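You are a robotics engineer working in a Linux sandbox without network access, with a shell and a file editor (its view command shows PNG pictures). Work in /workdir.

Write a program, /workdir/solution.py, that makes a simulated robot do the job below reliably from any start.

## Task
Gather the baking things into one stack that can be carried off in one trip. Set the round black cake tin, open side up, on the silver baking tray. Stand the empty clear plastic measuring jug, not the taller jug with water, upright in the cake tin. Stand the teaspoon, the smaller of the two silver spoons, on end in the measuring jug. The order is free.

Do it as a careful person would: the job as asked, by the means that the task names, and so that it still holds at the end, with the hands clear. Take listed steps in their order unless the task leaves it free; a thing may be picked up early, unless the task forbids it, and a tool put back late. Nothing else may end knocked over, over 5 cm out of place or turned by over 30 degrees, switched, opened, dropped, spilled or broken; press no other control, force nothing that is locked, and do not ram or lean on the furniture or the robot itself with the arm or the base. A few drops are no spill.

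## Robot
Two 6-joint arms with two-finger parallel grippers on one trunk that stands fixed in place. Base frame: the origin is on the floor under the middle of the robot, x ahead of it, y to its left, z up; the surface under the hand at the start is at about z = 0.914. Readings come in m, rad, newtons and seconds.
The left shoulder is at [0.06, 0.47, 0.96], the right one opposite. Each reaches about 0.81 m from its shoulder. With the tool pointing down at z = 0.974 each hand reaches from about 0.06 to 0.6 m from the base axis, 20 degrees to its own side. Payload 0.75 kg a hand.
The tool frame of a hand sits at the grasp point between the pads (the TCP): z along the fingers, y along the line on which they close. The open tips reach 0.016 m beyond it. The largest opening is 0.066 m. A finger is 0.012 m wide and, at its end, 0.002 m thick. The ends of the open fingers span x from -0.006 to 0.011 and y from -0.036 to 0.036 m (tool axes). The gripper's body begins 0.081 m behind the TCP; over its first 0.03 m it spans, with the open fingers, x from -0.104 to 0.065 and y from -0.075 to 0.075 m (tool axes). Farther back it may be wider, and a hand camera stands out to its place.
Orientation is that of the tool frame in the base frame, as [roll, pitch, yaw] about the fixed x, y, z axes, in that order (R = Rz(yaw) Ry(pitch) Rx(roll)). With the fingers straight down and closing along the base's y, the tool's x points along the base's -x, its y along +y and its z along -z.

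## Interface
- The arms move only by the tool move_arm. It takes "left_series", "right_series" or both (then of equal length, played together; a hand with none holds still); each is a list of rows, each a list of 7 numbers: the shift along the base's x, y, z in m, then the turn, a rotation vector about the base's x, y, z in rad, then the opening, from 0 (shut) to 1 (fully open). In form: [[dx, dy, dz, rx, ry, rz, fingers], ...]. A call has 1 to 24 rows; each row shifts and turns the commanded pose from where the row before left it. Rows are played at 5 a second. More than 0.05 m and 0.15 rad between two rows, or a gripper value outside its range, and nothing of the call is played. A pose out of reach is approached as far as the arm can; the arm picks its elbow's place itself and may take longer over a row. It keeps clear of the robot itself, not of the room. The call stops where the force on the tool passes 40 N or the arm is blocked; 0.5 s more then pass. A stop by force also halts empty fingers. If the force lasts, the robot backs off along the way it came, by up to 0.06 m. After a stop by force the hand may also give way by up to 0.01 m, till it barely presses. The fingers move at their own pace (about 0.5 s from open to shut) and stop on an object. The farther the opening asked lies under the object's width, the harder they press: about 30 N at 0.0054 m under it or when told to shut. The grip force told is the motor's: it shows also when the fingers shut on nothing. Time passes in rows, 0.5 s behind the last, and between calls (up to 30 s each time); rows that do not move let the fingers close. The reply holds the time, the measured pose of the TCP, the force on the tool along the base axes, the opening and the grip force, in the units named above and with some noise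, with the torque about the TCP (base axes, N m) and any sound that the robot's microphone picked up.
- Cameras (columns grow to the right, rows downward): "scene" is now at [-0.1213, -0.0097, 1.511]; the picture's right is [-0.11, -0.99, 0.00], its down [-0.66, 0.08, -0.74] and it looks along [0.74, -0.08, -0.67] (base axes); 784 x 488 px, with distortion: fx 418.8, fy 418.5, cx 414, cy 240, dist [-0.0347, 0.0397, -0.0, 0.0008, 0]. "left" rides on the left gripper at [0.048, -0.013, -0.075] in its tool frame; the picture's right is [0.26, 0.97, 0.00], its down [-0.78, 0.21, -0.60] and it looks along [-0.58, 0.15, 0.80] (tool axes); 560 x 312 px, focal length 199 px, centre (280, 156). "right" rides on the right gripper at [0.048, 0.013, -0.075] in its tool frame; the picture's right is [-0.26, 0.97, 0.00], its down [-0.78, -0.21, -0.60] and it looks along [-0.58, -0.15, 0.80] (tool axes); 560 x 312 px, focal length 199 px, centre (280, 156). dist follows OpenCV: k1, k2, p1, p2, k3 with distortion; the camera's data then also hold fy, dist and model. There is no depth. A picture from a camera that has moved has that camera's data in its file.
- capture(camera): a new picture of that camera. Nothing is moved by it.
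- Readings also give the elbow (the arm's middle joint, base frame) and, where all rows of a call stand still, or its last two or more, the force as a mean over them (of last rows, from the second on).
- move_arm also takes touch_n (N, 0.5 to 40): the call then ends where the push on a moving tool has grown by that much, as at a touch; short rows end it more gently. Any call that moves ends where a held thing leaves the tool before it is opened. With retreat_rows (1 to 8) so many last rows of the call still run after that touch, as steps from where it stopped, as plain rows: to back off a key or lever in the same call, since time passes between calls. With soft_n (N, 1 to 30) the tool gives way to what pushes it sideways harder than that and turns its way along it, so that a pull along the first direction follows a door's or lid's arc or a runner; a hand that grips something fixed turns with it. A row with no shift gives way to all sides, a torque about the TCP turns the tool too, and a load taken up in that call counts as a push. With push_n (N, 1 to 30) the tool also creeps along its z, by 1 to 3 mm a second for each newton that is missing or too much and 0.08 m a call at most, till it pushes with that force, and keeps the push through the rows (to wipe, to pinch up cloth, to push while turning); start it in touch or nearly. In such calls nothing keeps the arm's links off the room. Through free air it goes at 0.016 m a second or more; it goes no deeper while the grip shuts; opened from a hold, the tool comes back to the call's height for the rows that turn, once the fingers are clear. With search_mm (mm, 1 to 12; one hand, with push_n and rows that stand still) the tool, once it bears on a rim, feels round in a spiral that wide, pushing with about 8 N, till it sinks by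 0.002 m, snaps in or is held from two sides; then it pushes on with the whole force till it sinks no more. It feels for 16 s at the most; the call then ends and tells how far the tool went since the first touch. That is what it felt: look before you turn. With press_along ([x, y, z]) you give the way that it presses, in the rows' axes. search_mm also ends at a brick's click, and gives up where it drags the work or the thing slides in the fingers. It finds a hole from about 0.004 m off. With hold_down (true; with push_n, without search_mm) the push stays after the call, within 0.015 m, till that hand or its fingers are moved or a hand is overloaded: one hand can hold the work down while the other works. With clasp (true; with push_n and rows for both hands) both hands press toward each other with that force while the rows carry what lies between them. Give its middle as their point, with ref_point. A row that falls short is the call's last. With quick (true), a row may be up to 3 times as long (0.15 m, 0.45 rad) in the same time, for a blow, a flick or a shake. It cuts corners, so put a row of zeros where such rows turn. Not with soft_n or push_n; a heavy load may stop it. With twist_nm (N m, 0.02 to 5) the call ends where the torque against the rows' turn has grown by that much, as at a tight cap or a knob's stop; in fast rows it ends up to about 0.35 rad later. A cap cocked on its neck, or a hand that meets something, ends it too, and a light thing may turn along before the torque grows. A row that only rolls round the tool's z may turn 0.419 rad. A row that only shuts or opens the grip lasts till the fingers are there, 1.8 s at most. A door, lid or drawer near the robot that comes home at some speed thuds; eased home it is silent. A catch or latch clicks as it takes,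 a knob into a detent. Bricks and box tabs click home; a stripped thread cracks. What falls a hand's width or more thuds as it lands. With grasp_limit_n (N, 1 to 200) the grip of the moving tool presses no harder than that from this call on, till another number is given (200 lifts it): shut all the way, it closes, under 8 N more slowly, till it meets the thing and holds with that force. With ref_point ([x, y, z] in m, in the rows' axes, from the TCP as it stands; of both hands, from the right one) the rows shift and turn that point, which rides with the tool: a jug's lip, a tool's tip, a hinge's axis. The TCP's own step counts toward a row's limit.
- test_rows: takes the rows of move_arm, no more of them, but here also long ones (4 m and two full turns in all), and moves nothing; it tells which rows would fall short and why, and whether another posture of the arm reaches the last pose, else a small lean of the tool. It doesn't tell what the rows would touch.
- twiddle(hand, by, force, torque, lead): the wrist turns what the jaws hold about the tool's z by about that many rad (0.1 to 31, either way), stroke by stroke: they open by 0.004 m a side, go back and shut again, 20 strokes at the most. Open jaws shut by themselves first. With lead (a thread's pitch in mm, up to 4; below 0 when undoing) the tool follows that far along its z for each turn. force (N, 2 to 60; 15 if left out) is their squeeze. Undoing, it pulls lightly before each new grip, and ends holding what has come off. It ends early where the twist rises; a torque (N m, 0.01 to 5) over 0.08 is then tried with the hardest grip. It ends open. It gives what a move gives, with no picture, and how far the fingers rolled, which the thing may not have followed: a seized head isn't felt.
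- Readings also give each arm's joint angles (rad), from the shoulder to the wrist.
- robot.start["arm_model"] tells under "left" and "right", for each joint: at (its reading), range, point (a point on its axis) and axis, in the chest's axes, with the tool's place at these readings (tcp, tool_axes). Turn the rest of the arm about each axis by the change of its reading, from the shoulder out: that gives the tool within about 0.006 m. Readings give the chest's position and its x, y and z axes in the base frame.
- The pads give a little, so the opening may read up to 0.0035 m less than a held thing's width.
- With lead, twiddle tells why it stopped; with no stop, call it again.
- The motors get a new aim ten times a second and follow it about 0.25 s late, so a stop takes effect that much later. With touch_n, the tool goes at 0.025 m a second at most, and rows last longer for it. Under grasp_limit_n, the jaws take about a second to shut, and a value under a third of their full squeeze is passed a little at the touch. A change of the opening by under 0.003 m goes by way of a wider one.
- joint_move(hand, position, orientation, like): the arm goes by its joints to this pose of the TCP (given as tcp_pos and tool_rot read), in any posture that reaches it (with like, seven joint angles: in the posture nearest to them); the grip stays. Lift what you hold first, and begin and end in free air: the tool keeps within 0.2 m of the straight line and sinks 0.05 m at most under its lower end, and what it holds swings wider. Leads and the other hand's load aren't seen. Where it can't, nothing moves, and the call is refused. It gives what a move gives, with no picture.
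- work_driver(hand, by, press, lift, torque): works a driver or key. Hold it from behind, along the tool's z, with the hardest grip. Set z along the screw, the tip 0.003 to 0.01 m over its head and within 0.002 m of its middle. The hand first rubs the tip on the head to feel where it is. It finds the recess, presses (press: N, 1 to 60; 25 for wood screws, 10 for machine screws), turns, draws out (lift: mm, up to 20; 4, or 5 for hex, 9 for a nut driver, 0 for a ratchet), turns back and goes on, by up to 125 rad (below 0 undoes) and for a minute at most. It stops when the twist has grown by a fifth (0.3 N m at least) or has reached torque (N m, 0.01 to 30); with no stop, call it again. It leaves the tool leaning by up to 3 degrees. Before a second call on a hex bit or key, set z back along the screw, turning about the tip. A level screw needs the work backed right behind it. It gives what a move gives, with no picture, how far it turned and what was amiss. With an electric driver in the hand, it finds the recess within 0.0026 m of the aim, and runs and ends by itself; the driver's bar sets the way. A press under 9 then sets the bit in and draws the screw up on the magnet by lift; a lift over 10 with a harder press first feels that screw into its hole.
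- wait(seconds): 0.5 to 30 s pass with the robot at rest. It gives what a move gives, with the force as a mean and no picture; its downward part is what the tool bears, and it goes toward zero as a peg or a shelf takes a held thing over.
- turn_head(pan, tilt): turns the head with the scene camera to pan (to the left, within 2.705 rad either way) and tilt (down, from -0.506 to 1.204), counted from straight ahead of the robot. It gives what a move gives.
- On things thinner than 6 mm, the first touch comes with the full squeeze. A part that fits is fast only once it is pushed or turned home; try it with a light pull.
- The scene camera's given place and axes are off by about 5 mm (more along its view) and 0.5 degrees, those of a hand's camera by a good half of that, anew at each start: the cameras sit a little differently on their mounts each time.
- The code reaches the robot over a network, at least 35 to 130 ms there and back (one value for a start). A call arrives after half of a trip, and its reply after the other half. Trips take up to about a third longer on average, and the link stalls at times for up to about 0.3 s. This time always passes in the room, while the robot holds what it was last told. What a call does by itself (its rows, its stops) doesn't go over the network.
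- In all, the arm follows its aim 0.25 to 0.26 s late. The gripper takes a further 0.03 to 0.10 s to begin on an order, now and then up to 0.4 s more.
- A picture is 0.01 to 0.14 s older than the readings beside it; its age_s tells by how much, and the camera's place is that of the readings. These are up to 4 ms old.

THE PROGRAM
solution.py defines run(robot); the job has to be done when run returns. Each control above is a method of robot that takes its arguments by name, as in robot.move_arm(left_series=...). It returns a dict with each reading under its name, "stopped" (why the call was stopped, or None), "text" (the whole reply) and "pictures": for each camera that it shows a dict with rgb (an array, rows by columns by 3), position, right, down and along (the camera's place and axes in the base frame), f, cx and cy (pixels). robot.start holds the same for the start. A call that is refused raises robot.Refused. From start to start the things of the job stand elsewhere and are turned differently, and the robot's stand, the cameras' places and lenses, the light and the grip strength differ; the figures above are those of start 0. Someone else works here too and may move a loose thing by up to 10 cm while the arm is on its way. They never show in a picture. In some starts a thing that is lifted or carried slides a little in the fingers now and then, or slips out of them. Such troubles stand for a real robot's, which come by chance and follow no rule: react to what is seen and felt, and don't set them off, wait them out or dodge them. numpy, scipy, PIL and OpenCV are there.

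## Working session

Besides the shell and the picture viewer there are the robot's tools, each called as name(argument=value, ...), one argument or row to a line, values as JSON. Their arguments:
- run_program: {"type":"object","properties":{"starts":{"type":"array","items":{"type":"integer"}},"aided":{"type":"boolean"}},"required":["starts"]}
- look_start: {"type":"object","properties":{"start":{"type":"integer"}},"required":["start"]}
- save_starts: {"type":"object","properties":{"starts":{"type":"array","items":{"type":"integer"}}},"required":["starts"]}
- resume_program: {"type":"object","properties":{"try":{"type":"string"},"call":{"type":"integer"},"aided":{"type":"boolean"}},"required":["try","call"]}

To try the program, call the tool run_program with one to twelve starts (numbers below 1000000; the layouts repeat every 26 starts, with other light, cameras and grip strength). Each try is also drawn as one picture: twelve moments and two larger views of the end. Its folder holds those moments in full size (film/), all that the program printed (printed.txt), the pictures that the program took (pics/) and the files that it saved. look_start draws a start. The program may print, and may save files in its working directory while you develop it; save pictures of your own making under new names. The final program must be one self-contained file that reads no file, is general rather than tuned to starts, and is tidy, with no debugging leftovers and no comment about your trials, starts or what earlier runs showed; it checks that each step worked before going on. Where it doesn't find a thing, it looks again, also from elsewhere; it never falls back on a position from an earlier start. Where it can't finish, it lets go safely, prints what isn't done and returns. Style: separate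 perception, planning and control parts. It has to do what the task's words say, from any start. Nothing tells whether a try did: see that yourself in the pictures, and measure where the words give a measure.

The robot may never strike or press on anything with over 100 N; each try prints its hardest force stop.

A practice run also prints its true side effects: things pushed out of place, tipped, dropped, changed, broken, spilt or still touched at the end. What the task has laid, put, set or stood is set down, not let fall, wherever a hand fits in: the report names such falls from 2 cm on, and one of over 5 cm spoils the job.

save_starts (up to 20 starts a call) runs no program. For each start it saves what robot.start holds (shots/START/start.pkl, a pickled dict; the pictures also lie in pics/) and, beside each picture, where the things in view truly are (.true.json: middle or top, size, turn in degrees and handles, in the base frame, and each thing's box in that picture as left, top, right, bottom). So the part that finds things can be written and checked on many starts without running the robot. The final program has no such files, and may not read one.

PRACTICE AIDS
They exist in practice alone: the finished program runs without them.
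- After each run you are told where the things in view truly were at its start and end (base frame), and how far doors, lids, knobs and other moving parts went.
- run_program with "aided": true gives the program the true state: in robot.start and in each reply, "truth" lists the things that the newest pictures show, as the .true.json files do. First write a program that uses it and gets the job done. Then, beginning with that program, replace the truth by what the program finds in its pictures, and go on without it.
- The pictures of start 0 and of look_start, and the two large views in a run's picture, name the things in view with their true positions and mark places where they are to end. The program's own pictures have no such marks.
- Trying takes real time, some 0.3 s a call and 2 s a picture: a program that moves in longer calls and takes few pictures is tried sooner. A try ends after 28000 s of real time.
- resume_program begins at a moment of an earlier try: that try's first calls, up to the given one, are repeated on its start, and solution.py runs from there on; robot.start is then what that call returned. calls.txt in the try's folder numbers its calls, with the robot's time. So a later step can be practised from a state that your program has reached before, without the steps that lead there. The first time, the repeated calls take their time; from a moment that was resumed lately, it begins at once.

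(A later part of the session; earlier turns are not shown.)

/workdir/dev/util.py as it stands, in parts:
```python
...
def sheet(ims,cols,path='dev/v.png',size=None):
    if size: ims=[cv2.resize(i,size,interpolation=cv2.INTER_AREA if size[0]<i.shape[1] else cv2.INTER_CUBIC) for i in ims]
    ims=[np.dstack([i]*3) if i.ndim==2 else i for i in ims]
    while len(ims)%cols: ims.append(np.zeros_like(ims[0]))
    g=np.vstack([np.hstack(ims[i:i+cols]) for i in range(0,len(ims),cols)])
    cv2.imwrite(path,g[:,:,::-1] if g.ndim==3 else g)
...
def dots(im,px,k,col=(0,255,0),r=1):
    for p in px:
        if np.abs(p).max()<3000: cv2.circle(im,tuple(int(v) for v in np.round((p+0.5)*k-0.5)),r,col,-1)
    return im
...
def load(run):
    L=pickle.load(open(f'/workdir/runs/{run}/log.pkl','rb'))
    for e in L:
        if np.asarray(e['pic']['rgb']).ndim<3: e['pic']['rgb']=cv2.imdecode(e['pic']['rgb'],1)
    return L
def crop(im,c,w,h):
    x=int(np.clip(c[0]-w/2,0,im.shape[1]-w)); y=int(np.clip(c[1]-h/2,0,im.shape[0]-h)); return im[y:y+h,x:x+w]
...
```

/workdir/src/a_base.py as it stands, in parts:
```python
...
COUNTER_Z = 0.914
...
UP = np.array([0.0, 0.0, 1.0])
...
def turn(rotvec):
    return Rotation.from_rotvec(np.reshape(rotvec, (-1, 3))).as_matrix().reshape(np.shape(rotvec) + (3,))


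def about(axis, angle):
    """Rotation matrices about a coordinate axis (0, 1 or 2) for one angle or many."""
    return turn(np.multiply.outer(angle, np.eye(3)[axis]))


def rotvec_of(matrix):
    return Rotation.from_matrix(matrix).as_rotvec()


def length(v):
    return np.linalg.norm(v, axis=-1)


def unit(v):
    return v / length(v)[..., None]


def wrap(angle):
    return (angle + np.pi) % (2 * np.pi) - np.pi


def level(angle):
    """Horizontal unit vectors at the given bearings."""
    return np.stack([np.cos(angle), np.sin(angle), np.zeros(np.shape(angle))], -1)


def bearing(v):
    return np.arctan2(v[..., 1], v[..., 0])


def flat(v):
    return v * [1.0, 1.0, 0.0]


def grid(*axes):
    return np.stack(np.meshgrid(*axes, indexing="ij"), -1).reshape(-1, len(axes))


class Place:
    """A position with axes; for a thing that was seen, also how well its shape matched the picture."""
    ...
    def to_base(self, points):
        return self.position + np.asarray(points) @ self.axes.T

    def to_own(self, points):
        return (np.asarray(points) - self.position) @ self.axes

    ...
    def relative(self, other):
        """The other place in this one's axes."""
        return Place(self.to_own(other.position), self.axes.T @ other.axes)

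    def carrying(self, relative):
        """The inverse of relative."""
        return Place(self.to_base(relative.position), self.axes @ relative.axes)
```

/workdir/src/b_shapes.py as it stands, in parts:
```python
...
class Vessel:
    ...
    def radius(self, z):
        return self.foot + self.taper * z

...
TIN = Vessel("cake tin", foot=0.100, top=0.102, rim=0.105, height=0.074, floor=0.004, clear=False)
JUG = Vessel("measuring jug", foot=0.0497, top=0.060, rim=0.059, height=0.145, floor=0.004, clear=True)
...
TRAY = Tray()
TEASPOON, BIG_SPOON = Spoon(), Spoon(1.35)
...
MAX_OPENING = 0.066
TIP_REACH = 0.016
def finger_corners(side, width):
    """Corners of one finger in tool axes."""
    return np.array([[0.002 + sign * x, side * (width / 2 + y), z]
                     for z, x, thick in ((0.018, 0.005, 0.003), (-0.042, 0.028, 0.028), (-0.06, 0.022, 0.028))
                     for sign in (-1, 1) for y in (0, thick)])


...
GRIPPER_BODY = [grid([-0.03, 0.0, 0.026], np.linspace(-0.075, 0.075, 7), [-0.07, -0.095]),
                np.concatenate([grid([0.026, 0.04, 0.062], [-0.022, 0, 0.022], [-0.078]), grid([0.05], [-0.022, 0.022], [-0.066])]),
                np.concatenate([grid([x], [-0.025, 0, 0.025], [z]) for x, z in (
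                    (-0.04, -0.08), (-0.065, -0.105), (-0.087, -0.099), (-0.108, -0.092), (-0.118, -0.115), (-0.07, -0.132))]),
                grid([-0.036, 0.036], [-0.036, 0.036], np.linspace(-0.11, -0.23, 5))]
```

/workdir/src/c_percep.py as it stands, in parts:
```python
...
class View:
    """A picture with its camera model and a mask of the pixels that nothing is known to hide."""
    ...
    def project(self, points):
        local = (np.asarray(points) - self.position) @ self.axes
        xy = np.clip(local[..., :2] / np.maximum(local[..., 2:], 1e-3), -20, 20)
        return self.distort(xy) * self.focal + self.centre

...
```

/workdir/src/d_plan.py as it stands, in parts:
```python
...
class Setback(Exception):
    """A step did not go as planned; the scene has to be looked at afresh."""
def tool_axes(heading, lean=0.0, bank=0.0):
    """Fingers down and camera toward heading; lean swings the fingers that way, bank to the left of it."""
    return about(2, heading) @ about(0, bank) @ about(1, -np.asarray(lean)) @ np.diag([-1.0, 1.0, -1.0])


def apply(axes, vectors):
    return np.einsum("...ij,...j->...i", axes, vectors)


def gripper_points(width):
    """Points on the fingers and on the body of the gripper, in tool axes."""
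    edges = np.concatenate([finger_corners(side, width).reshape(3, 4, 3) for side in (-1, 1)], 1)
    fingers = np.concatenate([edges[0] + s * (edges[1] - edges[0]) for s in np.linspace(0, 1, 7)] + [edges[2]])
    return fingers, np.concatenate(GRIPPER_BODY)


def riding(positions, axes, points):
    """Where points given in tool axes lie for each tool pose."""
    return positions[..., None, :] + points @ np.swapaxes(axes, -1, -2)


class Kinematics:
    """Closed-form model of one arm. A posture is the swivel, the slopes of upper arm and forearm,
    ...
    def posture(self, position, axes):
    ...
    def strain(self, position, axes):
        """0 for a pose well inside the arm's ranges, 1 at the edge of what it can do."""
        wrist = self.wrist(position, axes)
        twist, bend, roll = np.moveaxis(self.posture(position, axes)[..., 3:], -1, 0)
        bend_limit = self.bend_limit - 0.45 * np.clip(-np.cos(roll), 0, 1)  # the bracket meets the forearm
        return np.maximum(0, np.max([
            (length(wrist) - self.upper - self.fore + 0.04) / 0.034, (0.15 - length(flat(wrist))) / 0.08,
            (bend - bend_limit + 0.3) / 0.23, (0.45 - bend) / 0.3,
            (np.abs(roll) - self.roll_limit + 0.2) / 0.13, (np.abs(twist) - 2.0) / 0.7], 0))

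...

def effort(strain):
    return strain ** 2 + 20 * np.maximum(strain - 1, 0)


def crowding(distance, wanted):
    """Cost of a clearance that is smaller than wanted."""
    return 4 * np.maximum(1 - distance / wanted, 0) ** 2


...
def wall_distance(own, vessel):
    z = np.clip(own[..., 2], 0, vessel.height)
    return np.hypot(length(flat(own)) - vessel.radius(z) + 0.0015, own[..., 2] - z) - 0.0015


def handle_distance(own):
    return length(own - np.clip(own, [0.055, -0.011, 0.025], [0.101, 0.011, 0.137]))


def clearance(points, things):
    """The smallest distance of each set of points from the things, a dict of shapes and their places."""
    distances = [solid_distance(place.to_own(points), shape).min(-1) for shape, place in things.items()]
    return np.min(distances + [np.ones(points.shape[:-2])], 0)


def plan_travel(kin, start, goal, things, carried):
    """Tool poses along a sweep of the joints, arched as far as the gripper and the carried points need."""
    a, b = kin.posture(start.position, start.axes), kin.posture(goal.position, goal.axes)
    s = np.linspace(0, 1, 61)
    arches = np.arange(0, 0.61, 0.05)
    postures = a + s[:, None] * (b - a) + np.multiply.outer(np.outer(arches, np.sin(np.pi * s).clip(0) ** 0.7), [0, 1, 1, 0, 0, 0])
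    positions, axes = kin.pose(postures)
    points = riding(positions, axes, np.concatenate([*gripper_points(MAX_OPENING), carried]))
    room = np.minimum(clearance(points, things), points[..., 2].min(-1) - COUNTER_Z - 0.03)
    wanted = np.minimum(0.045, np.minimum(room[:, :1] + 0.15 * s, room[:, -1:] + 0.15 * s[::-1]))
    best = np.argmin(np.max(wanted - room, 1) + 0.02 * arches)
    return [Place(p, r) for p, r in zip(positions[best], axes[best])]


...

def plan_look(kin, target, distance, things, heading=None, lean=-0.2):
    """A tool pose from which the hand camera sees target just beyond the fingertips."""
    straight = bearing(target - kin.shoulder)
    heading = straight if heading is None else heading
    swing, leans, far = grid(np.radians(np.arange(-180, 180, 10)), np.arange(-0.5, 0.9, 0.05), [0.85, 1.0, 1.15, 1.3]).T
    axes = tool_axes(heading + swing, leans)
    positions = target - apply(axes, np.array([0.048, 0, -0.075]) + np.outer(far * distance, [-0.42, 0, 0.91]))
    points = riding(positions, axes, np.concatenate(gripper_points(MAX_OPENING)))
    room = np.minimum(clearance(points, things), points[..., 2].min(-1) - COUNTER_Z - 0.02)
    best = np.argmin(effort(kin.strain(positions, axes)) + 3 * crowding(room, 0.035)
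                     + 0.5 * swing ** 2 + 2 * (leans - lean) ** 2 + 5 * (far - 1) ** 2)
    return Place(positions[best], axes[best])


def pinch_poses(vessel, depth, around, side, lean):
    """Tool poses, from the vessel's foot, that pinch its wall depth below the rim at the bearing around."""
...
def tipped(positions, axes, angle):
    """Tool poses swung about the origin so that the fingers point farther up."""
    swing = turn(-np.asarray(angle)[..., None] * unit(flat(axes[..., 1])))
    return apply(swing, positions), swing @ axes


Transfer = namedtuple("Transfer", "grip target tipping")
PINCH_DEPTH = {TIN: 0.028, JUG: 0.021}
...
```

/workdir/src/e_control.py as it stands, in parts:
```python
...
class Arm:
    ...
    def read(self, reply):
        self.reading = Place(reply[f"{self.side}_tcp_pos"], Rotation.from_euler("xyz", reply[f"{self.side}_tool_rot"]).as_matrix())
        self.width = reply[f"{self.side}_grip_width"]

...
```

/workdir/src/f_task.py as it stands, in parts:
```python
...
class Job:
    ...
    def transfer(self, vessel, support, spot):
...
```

```bash
cd /workdir && python3 - <<'E'
p='src/d_plan.py';s=open(p).read()
s=s.replace("(length(wrist) - self.upper - self.fore + 0.04) / 0.034","(length(wrist) - self.upper - self.fore + 0.07) / 0.052")
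s=s.replace('''def effort(strain):
    return strain ** 2 + 20 * np.maximum(strain - 1, 0)''','''def effort(strain):
    return 2 * strain ** 3 + 20 * np.maximum(strain - 1, 0)''')
s=s.replace('''def plan_look(kin, target, distance, things, heading=None, lean=-0.2):''','''def plan_look(kin, target, distance, heading, lean, things, carried):''')
s=s.replace('''    straight = bearing(target - kin.shoulder)
    heading = straight if heading is None else heading
''','')
s=s.replace("points = riding(positions, axes, np.concatenate(gripper_points(MAX_OPENING)))","points = riding(positions, axes, np.concatenate([*gripper_points(MAX_OPENING), carried]))")
a=s.index('Transfer = namedtuple')
s=s[:a]+'''Transfer = namedtuple("Transfer", "grip middle yaw tipping")
PINCH_DEPTH = {TIN: 0.028, JUG: 0.021}
CARRY_HEIGHT = {TIN: 0.045, JUG: TIN.height + 0.04}


def seat(vessel, middle, yaw):
    """Where the foot goes for a place centred on middle: the jug's body and handle get the same room."""
    return middle - (0.022 if vessel is JUG else 0.0) * level(yaw)


def way_out(axes, vessel, room):
    """The shift that takes pinching fingers up and back until their tips have so much room above the rim."""
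    way = UP - axes[..., 2]
    return way / way[..., 2:] * (PINCH_DEPTH[vessel] + TIP_REACH + room)


def plan_transfer(kin, vessel, middles, things):
    """Chooses how to pinch a vessel, on which of the middles to set it down (the first is the best),
    how it is turned there, and how far to tip it on the way. The grip is the tool in the vessel's axes."""
    source = things[vessel]
    around, side, lean = grid(np.radians(np.arange(-180, 180, 10)), [-1, 1], np.arange(0, 0.95, 0.1)).T
    offsets, own_axes = pinch_poses(vessel, PINCH_DEPTH[vessel], around, side, lean)
    picks, axes = source.to_base(offsets), source.axes @ own_axes
    fingers, body = (riding(picks, axes, part) for part in gripper_points(MAX_OPENING))
    points = np.concatenate([fingers, body], 1)
    strain = np.max([kin.strain(picks + shift, axes) for shift in (0, 0.04 * UP, way_out(axes, vessel, 0.03))], 0)
    cost = (effort(strain) + 1.5 * lean ** 3 + 0.1 * kin.posture(picks, axes)[:, 5] ** 2
            + crowding(clearance(points, {s: p for s, p in things.items() if s is not vessel}), 0.02)
            + crowding(wall_distance(source.to_own(body), vessel).min(-1), 0.012))
    if vessel is JUG:
        cost += (crowding(handle_distance(source.to_own(points)).min(-1), 0.02)
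                 + 3 * crowding(np.abs(around), 1.1) + 3 * crowding(np.pi - np.abs(around), 1.1))
    pick, which, swing, tipping = grid(np.argsort(cost)[:150], range(len(middles)), np.radians(np.arange(-120, 121, 10)),
                                       [0, 0.1, 0.2, 0.3] if vessel is JUG else [0]).T
    pick, middle, yaw = pick.astype(int), middles[which.astype(int)], source.yaw + swing
    feet = seat(vessel, middle, yaw)
    low, low_axes = apply(about(2, yaw), offsets[pick]), about(2, yaw) @ own_axes[pick]
    high, high_axes = tipped(low, low_axes, tipping)
    far_strain = np.max([kin.strain(feet + low, low_axes), kin.strain(feet + low + way_out(low_axes, vessel, 0.02), low_axes),
                         kin.strain(feet + high + np.outer(CARRY_HEIGHT[vessel] + 0.06 * tipping, UP), high_axes)], 0)
    cost = cost[pick] + effort(far_strain) + 0.1 * swing ** 2 + 4 * tipping + 0.2 * which
    if vessel is JUG:  # a handle turned toward the arm would be in the way of the hand that brings the spoon
        cost += 0.3 * crowding(np.abs(wrap(yaw - bearing(kin.shoulder - middle))), 0.9)
    best = np.argmin(cost)
    if max(strain[pick[best]], far_strain[best]) > 1.2:
        raise Setback(f"the {vessel.name} or its place is out of reach")
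    return Transfer(Place(offsets[pick[best]], own_axes[pick[best]]), middle[best], yaw[best], tipping[best])


def plan_carry(vessel, held, tool, transfer):
    """Tool poses that level the held vessel, raise it before it nears its place and bring it above that place."""
    grip = held.relative(tool)
    foot = seat(vessel, transfer.middle, transfer.yaw)
    start = Place(held.position, about(2, held.yaw)).carrying(grip)
    offset, axes = tipped(about(2, transfer.yaw) @ grip.position, about(2, transfer.yaw) @ grip.axes, transfer.tipping)
    end = Place(foot + offset + (CARRY_HEIGHT[vessel] + 0.06 * transfer.tipping) * UP, axes)
    share = max(1 - 0.25 / (length(flat(foot - held.position)) + 1e-6), 0) if vessel is JUG else 0.0
    raised = Place(flat(start.position + share * (end.position - start.position)) + end.position[2] * UP,
                   turn(share * rotvec_of(end.axes @ start.axes.T)) @ start.axes)
    return raised, end


def plan_tin_places(tray, jug_shoulder):
    """Places for the tin along the tray: from its middle, or what the arm with the jug reaches, toward the robot."""
    first = np.clip(1.4 * (length(flat(tray.position - jug_shoulder)) - 0.6), 0, 0.06)
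    shifts = -np.sign(tray.axes[0, 0]) * np.arange(first, 0.061, 0.015)
    return tray.to_base(grid(shifts, [0.0], [TRAY.floor]))


SPOON_OPENING = 0.034
SPOON_GRIP = np.array([-0.042, 0.0, 0.003])
SPOON_TIP = np.array([TEASPOON.half_length, 0.0, 0.008])
FINGERTIPS = np.array([0.001, 0.0, TIP_REACH])

Insertion = namedtuple("Insertion", "above inside cost")


def plan_insertion(kin, held, things):
    """Tool poses above and in the jug for a spoon that lies at held in tool axes. It ends on its bowl's tip,
    slanting a little the way the fingers point."""
    jug, side = things[JUG], np.sign(held.axes[0, 0])
    upright = np.arccos(held.axes[2, 0])
    swing, slant, ahead, gap = grid(np.arange(-1.5, 1.6, 0.25), np.arange(0, 0.51, 0.07), np.arange(-0.028, 0.02, 0.007),
                                    [0.005, 0.009, 0.013, 0.018, 0.026, 0.036]).T
    pointing = bearing(jug.position - kin.shoulder) + swing
    axes = tool_axes(pointing + np.pi * (side < 0), side * (upright - slant))
    feet = jug.position + ahead[:, None] * level(pointing) + np.outer(JUG.floor + gap, UP)
    positions = feet - axes @ held.to_base(SPOON_TIP)
    points = riding(positions, axes, np.concatenate(gripper_points(0.014)))
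    own = jug.to_own(points)
    room = np.min([wall_distance(own, JUG).min(-1), handle_distance(own).min(-1), clearance(points, {TIN: things[TIN]}),
                   JUG.top - 0.014 - length(flat(own[:, 0]))], 0)
    strain = np.maximum(kin.strain(positions, axes), kin.strain(positions + 0.04 * UP, axes))
    cost = (effort(strain) + 3 * crowding(room, 0.012) + gap / 0.01 + 0.3 * swing ** 2 + 8 * (slant - 0.25) ** 2
            + (ahead / 0.025) ** 2 + 100 * ((strain > 1.2) | (room < 0.002)))
    best = np.argmin(cost)
    tipping = np.arange(0, 0.8, 0.05)
    high, high_axes = tipped(positions[best] - feet[best], axes[best], side * tipping)
    high = high + flat(feet[best]) + (jug.position[2] + JUG.height + 0.04) * UP
    first = np.argmin(effort(kin.strain(high, high_axes)) + 2 * tipping)
    return Insertion(Place(high[first], high_axes[first]), Place(positions[best], axes[best]), cost[best])


def plan_spoon_grip(kin, spoon, things):
    """The tool, in the spoon's axes, with its fingertips on the surface either side of the handle. It leans
    so that the fingers point toward the bowl, which lets the spoon hang deep in the jug."""
    skew, options = np.arange(-0.4, 0.41, 0.05), []
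    for side, lean in grid([1, -1], np.arange(0.3, 0.71, 0.1)):
        axes = tool_axes(spoon.yaw + np.pi * (side > 0) + skew, -side * lean)
        positions = spoon.to_base(SPOON_GRIP) - axes @ FINGERTIPS
        fingers, body = (riding(positions, axes, part) for part in gripper_points(SPOON_OPENING))
        strain = np.maximum(kin.strain(positions, axes), kin.strain(positions + 0.035 * UP, axes))
        room = np.min([clearance(body, things), clearance(fingers, things) + 0.01, body[..., 2].min(-1) - COUNTER_Z - 0.015], 0)
        cost = effort(strain) + 3 * crowding(room, 0.025) + 10 * skew ** 2 + 100 * ((strain > 1.15) | (room < 0.008))
        best = np.argmin(cost)
        if cost[best] < 100:
            tool = Place(positions[best], axes[best])
            options.append((cost[best] + 3 * (side < 0) + plan_insertion(kin, tool.relative(spoon), things).cost, tool))
    cost, tool = min(options, key=lambda option: option[0], default=(100, None))
    if cost >= 100:
        raise Setback("the teaspoon cannot be gripped so that it goes into the jug")
    return spoon.relative(tool)
'''
open(p,'w').write(s)
E
cat > dev/t8.py <<'E'
from dev.util import *
import time
from multiprocessing import Pool
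globals().update(source())
st=pickle.load(open('shots/0/start.pkl','rb')); KL,KR=Kinematics(st,'left'),Kinematics(st,'right')
def layout(s):
    T={}
    for c in ('scene','left','right'):
        for t in json.load(open(f'shots/{s}/pics/000_{c}.true.json'))['things']: T[t['name'] if 'centre' in t else 'jb']=t
    return {n:Place(flat(np.array(t.get('centre',t.get('top'))))+.914*UP,about(2,np.radians(t['yaw']))) for n,t in T.items()}
def one(s):
    P=layout(s)
    if 'jb' not in P: return f'{s} -'
    th={TIN:P['cake tin'],TRAY:P['baking tray'],JUG:P['jb']}; o=[]; t0=time.time()
    try:
        for v,K in ((TIN,KR),(JUG,KL)):
            p=plan_transfer(K,v,plan_tin_places(th[TRAY],KL.shoulder) if v is TIN else th[TIN].position[None]+.004*UP,th)
            pk=th[v].carrying(p.grip); e=plan_carry(v,th[v],pk,p)[1]
            o.append(f"lean {np.pi-p.grip.tilt:.1f} s {K.strain(pk.position,pk.axes):.1f}/{K.strain(e.position,e.axes):.1f} "+(f"sh {length(flat(p.middle-th[TRAY].position))*1e3:.0f}" if v is TIN else f"at {np.degrees(bearing(p.grip.position)):.0f} tip {p.tipping}"))
            th[v]=Place(seat(v,p.middle,p.yaw),about(2,p.yaw))
        g=P['teaspoon'].carrying(plan_spoon_grip(KL,P['teaspoon'],th)); h=g.relative(P['teaspoon']); o.append(f"sp {(np.pi-g.tilt)*np.sign(h.axes[0,0]):.1f} s {KL.strain(g.position,g.axes):.1f}")
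        hi,lo,c=plan_insertion(KL,h,th); f=th[JUG].to_own(lo.carrying(h).to_base([.07,0,.008]))
        o.append(f"ins {np.pi-lo.tilt:.2f}/{np.pi-hi.tilt:.2f} gap {f[2]*1e3-4:.0f} r {length(flat(f))*1e3:.0f} s {KL.strain(lo.position,lo.axes):.1f}/{KL.strain(hi.position,hi.axes):.1f} c {c:.1f}")
    except Setback as e: o.append(str(e))
    return f"{s} {' | '.join(o)}"
if __name__=='__main__': print('\n'.join(Pool(2).map(one,range(26))))
E
time python3 -m dev.t8
```

```text
0 lean 0.3 s 0.0/0.1 sh 15 | lean 0.8 s 0.0/0.3 at -130 tip 0.1 | sp 0.5 s 0.0 | ins 0.86/1.11 gap 26 r 0 s 0.0/0.3 c 2.7
1 lean 0.4 s 0.0/0.9 sh 60 | lean 0.5 s 0.0/0.4 at 105 tip 0.0 | sp 0.5 s 0.0 | ins 0.72/0.87 gap 18 r 14 s 0.0/0.1 c 2.4
2 lean 0.4 s 0.0/0.4 sh 60 | lean 0.6 s 0.0/0.2 at -64 tip 0.0 | sp 0.5 s 0.0 | ins 0.72/0.87 gap 18 r 14 s 0.0/0.3 c 2.4
3 lean 0.4 s 0.0/0.6 sh 56 | lean 0.7 s 0.0/0.5 at -128 tip 0.0 | sp 0.5 s 0.2 | ins 0.79/0.99 gap 26 r 7 s 0.0/0.3 c 2.7
4 lean 0.4 s 0.0/0.6 sh 60 | lean 0.6 s 0.0/0.1 at 74 tip 0.0 | sp 0.5 s 0.0 | ins 0.72/0.87 gap 18 r 14 s 0.0/0.1 c 2.4
5 lean 0.5 s 0.0/0.7 sh 47 | lean 0.7 s 0.0/0.3 at 102 tip 0.0 | sp 0.4 s 0.0 | ins 0.82/0.97 gap 13 r 14 s 0.0/0.2 c 2.9
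6 lean 0.4 s 0.0/0.6 sh 56 | lean 0.8 s 0.0/0.2 at -130 tip 0.0 | sp 0.5 s 0.0 | ins 0.79/1.04 gap 9 r 7 s 0.0/0.1 c 2.4
7 lean 0.4 s 0.0/0.4 sh 47 | lean 0.8 s 0.0/0.3 at -60 tip 0.0 | sp 0.5 s 0.0 | ins 0.79/1.04 gap 9 r 7 s 0.0/0.1 c 2.4
8 lean 0.5 s 0.0/0.9 sh 60 | lean 0.8 s 0.0/0.3 at -130 tip 0.1 | sp 0.5 s 0.0 | ins 0.79/1.09 gap 9 r 7 s 0.1/0.3 c 2.6
9 lean 0.4 s 0.0/0.6 sh 56 | lean 0.7 s 0.0/0.5 at -128 tip 0.0 | sp 0.5 s 0.0 | ins 0.72/0.97 gap 18 r 14 s 0.0/0.4 c 2.4
10 lean 0.4 s 0.0/0.5 sh 60 | lean 0.4 s 0.0/0.1 at -104 tip 0.0 | sp 0.5 s 0.0 | ins 0.72/0.77 gap 18 r 14 s 0.0/0.1 c 2.4
11 lean 0.4 s 0.0/0.6 sh 56 | lean 0.7 s 0.0/0.5 at -128 tip 0.0 | sp 0.5 s 0.0 | ins 0.72/0.97 gap 18 r 14 s 0.0/0.3 c 2.4
12 lean 0.5 s 0.0/0.8 sh 60 | lean 0.6 s 0.0/0.2 at -126 tip 0.0 | sp -0.4 s 0.0 | ins 0.82/0.92 gap 13 r 7 s 0.0/0.3 c 1.8
13 lean 0.2 s 0.0/0.0 sh 58 | lean 0.7 s 0.0/0.4 at 128 tip 0.2 | sp 0.5 s 0.0 | ins 0.86/1.16 gap 26 r 0 s 0.3/0.3 c 3.1
14 lean 0.4 s 0.0/0.5 sh 0 | lean 0.8 s 0.1/0.3 at 130 tip 0.1 | sp 0.5 s 0.0 | ins 0.79/1.09 gap 18 r 7 s 0.2/0.3 c 2.7
15 lean 0.3 s 0.0/0.1 sh 0 | lean 0.8 s 0.0/0.6 at -130 tip 0.0 | sp 0.5 s 0.0 | ins 0.79/1.09 gap 9 r 7 s 0.0/0.1 c 2.4
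16 lean 0.4 s 0.0/0.6 sh 56 | lean 0.7 s 0.0/0.2 at -52 tip 0.0 | sp 0.5 s 0.0 | ins 0.72/0.92 gap 18 r 14 s 0.0/0.3 c 2.4
17 -
18 lean 0.3 s 0.0/0.1 sh 15 | lean 0.8 s 0.0/0.4 at 50 tip 0.0 | sp 0.5 s 0.0 | ins 0.79/1.04 gap 26 r 7 s 0.0/0.2 c 2.8
19 lean 0.4 s 0.0/0.6 sh 56 | lean 0.7 s 0.0/0.5 at -128 tip 0.0 | sp 0.5 s 0.0 | ins 0.72/0.97 gap 18 r 14 s 0.0/0.3 c 2.4
20 lean 0.1 s 0.0/0.0 sh 41 | lean 0.8 s 0.0/0.4 at 130 tip 0.1 | sp 0.5 s 0.0 | ins 0.86/1.16 gap 26 r 0 s 0.2/0.2 c 2.9
21 lean 0.1 s 0.0/0.0 sh 60 | lean 0.8 s 0.1/0.6 at -100 tip 0.2 | sp -0.3 s 0.0 | ins 1.07/1.27 gap 36 r 14 s 0.0/0.3 c 11.5
22 lean 0.2 s 0.0/0.0 sh 60 | lean 0.9 s 0.2/0.8 at -132 tip 0.2 | sp 0.5 s 0.0 | ins 1.00/1.30 gap 36 r 14 s 0.4/0.2 c 5.6
23 lean 0.3 s 0.0/0.1 sh 15 | lean 0.8 s 0.1/0.3 at -120 tip 0.1 | sp 0.5 s 0.0 | ins 0.86/1.11 gap 26 r 0 s 0.0/0.3 c 2.8
24 lean 0.1 s 0.0/0.0 sh 60 | lean 0.8 s 0.0/0.5 at 130 tip 0.2 | sp 0.5 s 0.0 | ins 1.00/1.25 gap 36 r 0 s 0.1/0.2 c 4.0
25 -
real	0m19.251s
user	0m31.956s
sys	0m4.744s
```

```bash
cd /workdir && cat > dev/t13.py <<'E'
from dev.util import *
G=source(); globals().update(G)
L=load('009_start4'); ims=[]
for i,side in ((28,'left'),(25,'left'),(24,'right')):
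    e=L[i]; v=View(e['pic']); a=e['arms'][side]; T=Place(a[0],a[1]); k=5
    im=up(v.rgb,k)
    for sd in (-1,1):
        h=cv2.convexHull(np.round((v.project(T.to_base(finger_corners(sd,a[4])))+.5)*k).astype(np.int32)); cv2.polylines(im,[h],True,(0,255,0),1)
    for g in GRIPPER_BODY: dots(im,v.project(T.to_base(g)),k,(255,0,0),2)
    ims.append(crop(im,v.project(T.to_base([0,0,-0.05]))*k,560,560))
sheet(ims,3)
E
python3 -m dev.t13
```

```text
(no output)
```

View /workdir/dev/v.png

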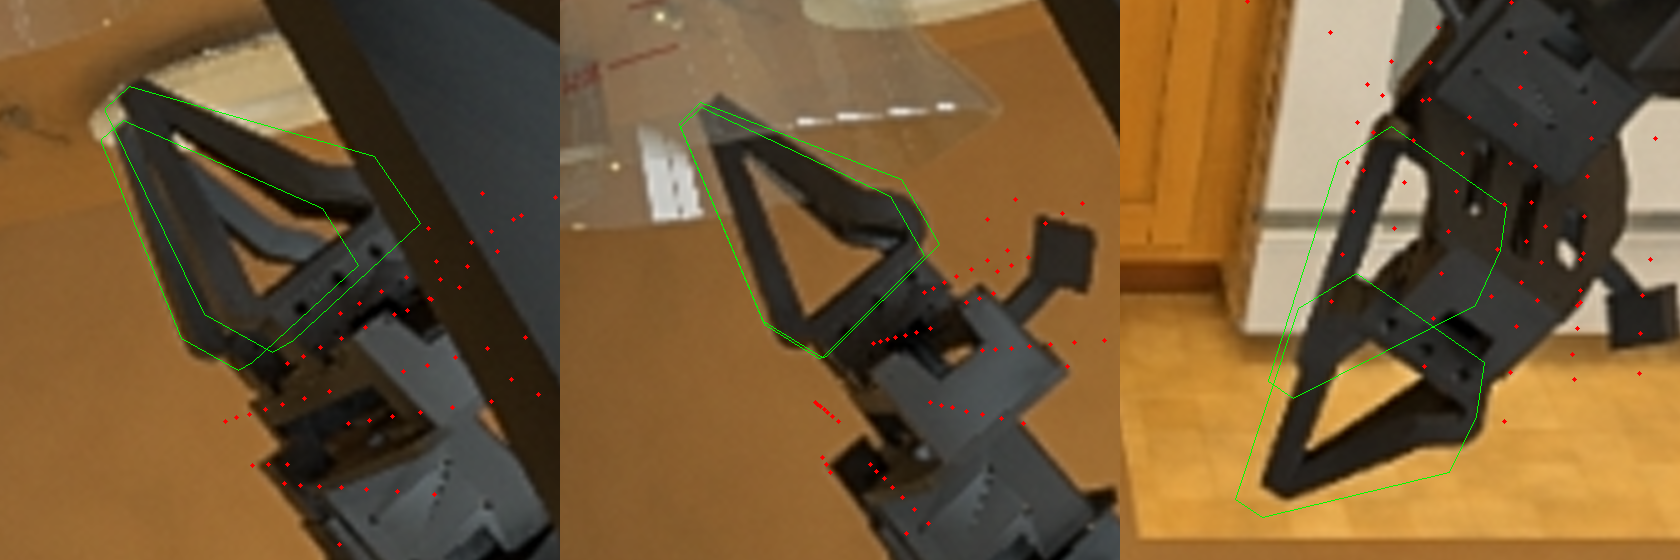

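```bash
cd /workdir && python3 - <<'E'
p='src/d_plan.py';s=open(p).read()
s=s.replace("SPOON_GRIP = np.array([-0.042, 0.0, 0.003])","SPOON_GRIP = np.array([-0.045, 0.0, 0.003])")
s=s.replace("body[..., 2].min(-1) - COUNTER_Z - 0.015]","body[..., 2].min(-1) - COUNTER_Z - 0.006]")
s=s.replace("3 * crowding(room, 0.012) + gap / 0.01 + 0.3 * swing ** 2 + 8 * (slant - 0.25) ** 2","3 * crowding(room, 0.01) + (gap / 0.011) ** 2 + 0.3 * swing ** 2 + 8 * (slant - 0.25) ** 2")
s=s.replace("+ 0.1 * swing ** 2 + 4 * tipping + 0.2 * which","+ 0.1 * swing ** 2 + 4 * tipping + 0.12 * which ** 2")
open(p,'w').write(s)
p='dev/t8.py';s=open(p).read()
s=s.replace(' c {c:.1f}")',' room {wall_distance(th[JUG].to_own(lo.to_base(np.concatenate(gripper_points(.014)))),JUG).min()*1e3:.0f} c {c:.1f}")')
open(p,'w').write(s)
E
python3 -m dev.t8 | sed 's/| lean[^|]*|/|/'
```

```text
0 lean 0.3 s 0.0/0.1 sh 15 | sp 0.6 s 0.0 | ins 0.83/1.13 gap 5 r 7 s 0.1/0.3 room 8 c 1.3
1 lean 0.5 s 0.0/0.8 sh 45 | sp 0.6 s 0.0 | ins 0.69/0.89 gap 9 r 7 s 0.0/0.2 room 9 c 0.8
2 lean 0.4 s 0.0/0.7 sh 30 | sp 0.6 s 0.0 | ins 0.69/0.89 gap 9 r 7 s 0.0/0.4 room 9 c 0.8
3 lean 0.4 s 0.0/0.8 sh 41 | sp 0.4 s 0.0 | ins 0.82/1.07 gap 9 r 14 s 0.0/0.1 room 7 c 1.9
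4 lean 0.4 s 0.0/0.8 sh 45 | sp 0.6 s 0.0 | ins 0.69/0.89 gap 9 r 7 s 0.0/0.2 room 9 c 0.8
5 lean 0.5 s 0.0/0.7 sh 47 | sp 0.4 s 0.0 | ins 0.82/0.97 gap 9 r 14 s 0.0/0.3 room 7 c 1.9
6 lean 0.4 s 0.0/0.8 sh 41 | sp 0.6 s 0.0 | ins 0.76/1.01 gap 9 r 0 s 0.0/0.4 room 8 c 1.1
7 lean 0.4 s 0.0/0.4 sh 47 | sp 0.6 s 0.0 | ins 0.69/0.99 gap 9 r 7 s 0.0/0.3 room 9 c 1.0
8 lean 0.5 s 0.0/0.9 sh 60 | sp 0.6 s 0.0 | ins 0.83/1.13 gap 5 r 7 s 0.0/0.1 room 8 c 1.2
9 lean 0.4 s 0.0/0.8 sh 41 | sp 0.6 s 0.0 | ins 0.76/1.06 gap 9 r 0 s 0.0/0.1 room 8 c 1.1
10 lean 0.4 s 0.0/0.7 sh 30 | sp 0.6 s 0.0 | ins 0.69/0.79 gap 9 r 7 s 0.0/0.3 room 9 c 0.8
11 lean 0.4 s 0.0/0.8 sh 41 | sp 0.6 s 0.0 | ins 0.69/0.99 gap 9 r 7 s 0.1/0.4 room 9 c 1.0
12 lean 0.5 s 0.0/0.9 sh 45 | sp -0.4 s 0.0 | ins 0.82/0.97 gap 9 r 7 s 0.0/0.2 room 9 c 1.1
13 lean 0.2 s 0.0/0.0 sh 58 | sp 0.5 s 0.0 | ins 0.86/1.21 gap 9 r 0 s 0.3/0.2 room 8 c 1.7
14 lean 0.4 s 0.0/0.4 sh 15 | sp 0.6 s 0.0 | ins 0.83/1.08 gap 5 r 7 s 0.0/0.3 room 8 c 1.1
15 lean 0.3 s 0.0/0.1 sh 0 | sp 0.6 s 0.0 | ins 0.83/1.08 gap 5 r 7 s 0.0/0.2 room 8 c 1.1
16 lean 0.4 s 0.0/0.8 sh 41 | sp 0.6 s 0.0 | ins 0.69/0.94 gap 9 r 7 s 0.0/0.3 room 9 c 0.8
17 -
18 lean 0.3 s 0.0/0.1 sh 15 | sp 0.6 s 0.2 | ins 0.69/1.04 gap 13 r 7 s 0.2/0.1 room 9 c 1.9
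19 lean 0.4 s 0.0/0.8 sh 41 | sp 0.5 s 0.0 | ins 0.86/1.06 gap 9 r 0 s 0.0/0.2 room 8 c 1.2
20 lean 0.1 s 0.0/0.0 sh 41 | sp 0.6 s 0.0 | ins 0.83/1.18 gap 5 r 7 s 0.2/0.1 room 8 c 1.5
21 lean 0.1 s 0.0/0.0 sh 60 | sp -0.3 s 0.0 | ins 1.00/1.30 gap 36 r 0 s 0.5/0.4 room 4 c 15.3
22 lean 0.2 s 0.0/0.0 sh 60 | sp 0.3 s 0.0 | ins 1.13/1.38 gap 5 r 7 s 0.5/0.4 room 3 c 5.8
23 lean 0.3 s 0.0/0.1 sh 15 | sp 0.6 s 0.0 | ins 0.83/1.13 gap 5 r 7 s 0.1/0.3 room 8 c 1.3
24 lean 0.1 s 0.0/0.0 sh 60 | sp 0.5 s 0.0 | ins 0.86/1.26 gap 5 r 0 s 0.6/0.2 room 6 c 3.5
25 -
```

```bash
cd /workdir && python3 - <<'E'
from dev.t8 import *
for s in (3,5,12,21,22,24):
    P=layout(s); print(s,{k[:6]:(np.round(p.position[:2],3).tolist(),round(np.degrees(p.yaw))) for k,p in P.items() if k in ('baking tray','teaspoon','jb')})
E
```

```text
3 {'baking': ([0.5, 0.05], 0), 'teaspo': ([0.462, 0.371], 121), 'jb': ([0.638, 0.322], -132)}
5 {'baking': ([0.515, 0.06], -176), 'teaspo': ([0.33, 0.366], 108), 'jb': ([0.579, 0.43], -12)}
12 {'baking': ([0.485, 0.089], 0), 'teaspo': ([0.332, 0.351], 105), 'jb': ([0.508, 0.443], -174)}
21 {'baking': ([0.5, -0.05], 0), 'teaspo': ([0.436, 0.178], 49), 'jb': ([0.658, 0.252], 167)}
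22 {'baking': ([0.534, -0.072], 176), 'teaspo': ([0.422, 0.361], -168), 'jb': ([0.709, 0.324], -136)}
24 {'baking': ([0.5, -0.05], 0), 'teaspo': ([0.32, 0.3], 72), 'jb': ([0.627, 0.269], 102)}
```

```bash
cd /workdir && python3 - <<'E'
p='src/d_plan.py';s=open(p).read()
s=s.replace('''    if vessel is JUG:  # a handle turned toward the arm would be in the way of the hand that brings the spoon
        cost += 0.3 * crowding(np.abs(wrap(yaw - bearing(kin.shoulder - middle))), 0.9)
''','''    if vessel is JUG:
        cost += jug_place_cost(kin, feet, yaw, things[TIN])
''')
s=s.replace('''def plan_transfer(kin''','''def jug_place_cost(kin, feet, yaw, tin):
    """The jug needs room in the tin; the hand that brings the spoon needs it near, with the handle out of the way."""
    extent = np.maximum(length(flat(feet - tin.position)) + JUG.radius(TIN.height), length(flat(feet + 0.101 * level(yaw) - tin.position)))
    return (3 * crowding(TIN.foot - extent, 0.021) + effort(np.maximum(length(flat(feet - kin.shoulder)) - 0.57, 0) / 0.075)
            + 0.3 * crowding(np.abs(wrap(yaw - bearing(kin.shoulder - feet))), 0.9))


def plan_transfer(kin''')
s=s.replace('''    first = np.clip(1.4 * (length(flat(tray.position - jug_shoulder)) - 0.6), 0, 0.06)
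    shifts = -np.sign(tray.axes[0, 0]) * np.arange(first, 0.061, 0.015)
    return tray.to_base(grid(shifts, [0.0], [TRAY.floor]))
''','''    shoulder = flat(tray.to_own(jug_shoulder))
    along, across = np.clip([1.4, 0.4] * (length(shoulder) - np.array([0.6, 0.64])), 0, [0.06, 0.008])
    return tray.to_base(grid(np.sign(shoulder[0]) * np.arange(along, 0.061, 0.015), [np.sign(shoulder[1]) * across], [TRAY.floor]))


def plan_jug_places(tin, shoulder):
    """Places for the jug: from the tin's middle a little toward the arm."""
    return tin.position + TIN.floor * UP + np.outer([0, 0.008, 0.016], unit(flat(shoulder - tin.position)))
''')
s=s.replace("kin.strain(positions + 0.04 * UP, axes))\n    cost = (effort(strain) + 3 * crowding(room, 0.01)","kin.strain(positions + 0.015 * UP, axes))\n    cost = (effort(strain) + 3 * crowding(room, 0.01)")
open(p,'w').write(s)
p='dev/t8.py';s=open(p).read()
s=s.replace("th[TIN].position[None]+.004*UP","plan_jug_places(th[TIN],KL.shoulder)").replace("tip {p.tipping}","tip {p.tipping} sh {length(flat(p.middle-th[TIN].position))*1e3:.0f}")
open(p,'w').write(s)
E
python3 -m dev.t8 | grep -E '^(0|3|13|18|20|21|22|24) '
```

```text
0 lean 0.3 s 0.0/0.1 sh 15 | lean 0.8 s 0.0/0.3 at -130 tip 0.1 sh 0 | sp 0.6 s 0.0 | ins 0.83/1.13 gap 5 r 7 s 0.0/0.1 room 8 c 1.1
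3 lean 0.4 s 0.0/0.8 sh 41 | lean 0.8 s 0.0/0.4 at -130 tip 0.0 sh 0 | sp 0.4 s 0.0 | ins 0.82/1.07 gap 9 r 14 s 0.0/0.1 room 7 c 1.9
13 lean 0.2 s 0.0/0.0 sh 58 | lean 0.7 s 0.0/0.4 at 128 tip 0.2 sh 8 | sp 0.6 s 0.0 | ins 0.83/1.13 gap 5 r 7 s 0.0/0.2 room 8 c 1.1
18 lean 0.3 s 0.0/0.1 sh 15 | lean 0.8 s 0.0/0.4 at 50 tip 0.0 sh 0 | sp 0.6 s 0.2 | ins 0.62/1.02 gap 9 r 14 s 0.4/0.1 room 9 c 1.5
20 lean 0.1 s 0.0/0.0 sh 41 | lean 0.8 s 0.0/0.4 at 130 tip 0.1 sh 0 | sp 0.6 s 0.0 | ins 0.83/1.13 gap 5 r 7 s 0.1/0.2 room 8 c 1.1
21 lean 0.1 s 0.0/0.0 sh 61 | lean 0.8 s 0.4/0.4 at -110 tip 0.3 sh 8 | the teaspoon cannot be gripped so that it goes into the jug
22 lean 0.2 s 0.0/0.0 sh 61 | lean 0.8 s 0.5/0.9 at -140 tip 0.3 sh 16 | sp 0.5 s 0.0 | ins 0.86/1.26 gap 9 r 0 s 0.6/0.1 room 8 c 2.1
24 lean 0.1 s 0.0/0.0 sh 61 | lean 0.8 s 0.0/0.5 at 130 tip 0.2 sh 8 | sp 0.6 s 0.0 | ins 0.83/1.18 gap 5 r 7 s 0.4/0.2 room 8 c 1.3
```

```bash
cd /workdir && python3 - <<'E'
from dev.t8 import *
P=layout(21); th={TIN:P['cake tin'],TRAY:P['baking tray'],JUG:P['jb']}
for v,K in ((TIN,KR),(JUG,KL)):
    p=plan_transfer(K,v,plan_tin_places(th[TRAY],KL.shoulder) if v is TIN else plan_jug_places(th[TIN],KL.shoulder),th); th[v]=Place(seat(v,p.middle,p.yaw),about(2,p.yaw))
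print(th[TIN].position,th[JUG].position,np.degrees(th[JUG].yaw))
spoon=P['teaspoon']; skew=np.arange(-0.6,0.61,0.3); np.set_printoptions(precision=2,suppress=True,linewidth=200)
for kin in (KL,KR):
 for side,lean in grid([1,-1],[0.3,0.5,0.6]):
    axes = tool_axes(spoon.yaw + np.pi * (side > 0) + skew, -side * lean); positions = spoon.to_base(SPOON_GRIP) - axes @ FINGERTIPS
    f,b=(riding(positions, axes, part) for part in gripper_points(SPOON_OPENING))
    print(side,lean,kin.strain(positions+.035*UP,axes),np.round(clearance(b,th)*1e3),np.round(clearance(f,th)*1e3),round(plan_insertion(kin,Place(positions[2],axes[2]).relative(spoon),th).cost,1))
E
```

```text
[ 0.44  -0.042  0.918] [ 0.45706619 -0.03289636  0.922     ] -173.00000000000003
1.0 0.3 [0.   0.   0.   0.05 0.34] [ 11.  -2.  -2.  -4. -10.] [23. 21. 21. 24. 30.] 3.5
1.0 0.5 [0.   0.   0.   0.28 0.73] [ 12.  -4. -14. -24. -32.] [18. 14. 13. 14. 20.] 1.5
1.0 0.6 [0.   0.   0.   0.38 0.9 ] [ 14.  -4. -20. -24. -47.] [15. 10.  9.  9. 15.] 1.5
-1.0 0.3 [0.   0.   0.   0.04 0.49] [12. -0. -0.  5. -3.] [22. 20. 19. 22. 28.] 3.3
-1.0 0.5 [0.   0.   0.   0.27 1.34] [ 11.  -4. -12.  -7. -16.] [17. 12. 12. 12. 19.] 1.2
-1.0 0.6 [0.   0.   0.   0.48 1.74] [ 13.  -4. -17. -12. -21.] [14.  9.  8.  8. 13.] 1.1
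1.0 0.3 [2.98 2.75 2.61 2.59 2.69] [ 11.  -2.  -2.  -4. -10.] [23. 21. 21. 24. 30.] 3.3
1.0 0.5 [2.43 2.04 1.81 1.78 1.94] [ 12.  -4. -14. -24. -32.] [18. 14. 13. 14. 20.] 1.2
1.0 0.6 [2.17 1.7  1.42 1.38 1.58] [ 14.  -4. -20. -24. -47.] [15. 10.  9.  9. 15.] 0.9
-1.0 0.3 [3.01 2.78 2.65 2.63 2.72] [12. -0. -0.  5. -3.] [22. 20. 19. 22. 28.] 2.7
-1.0 0.5 [2.46 2.07 1.85 1.81 1.97] [ 11.  -4. -12.  -7. -16.] [17. 12. 12. 12. 19.] 0.2
-1.0 0.6 [2.2  1.73 1.46 1.41 1.61] [ 13.  -4. -17. -12. -21.] [14.  9.  8.  8. 13.] 0.2
```

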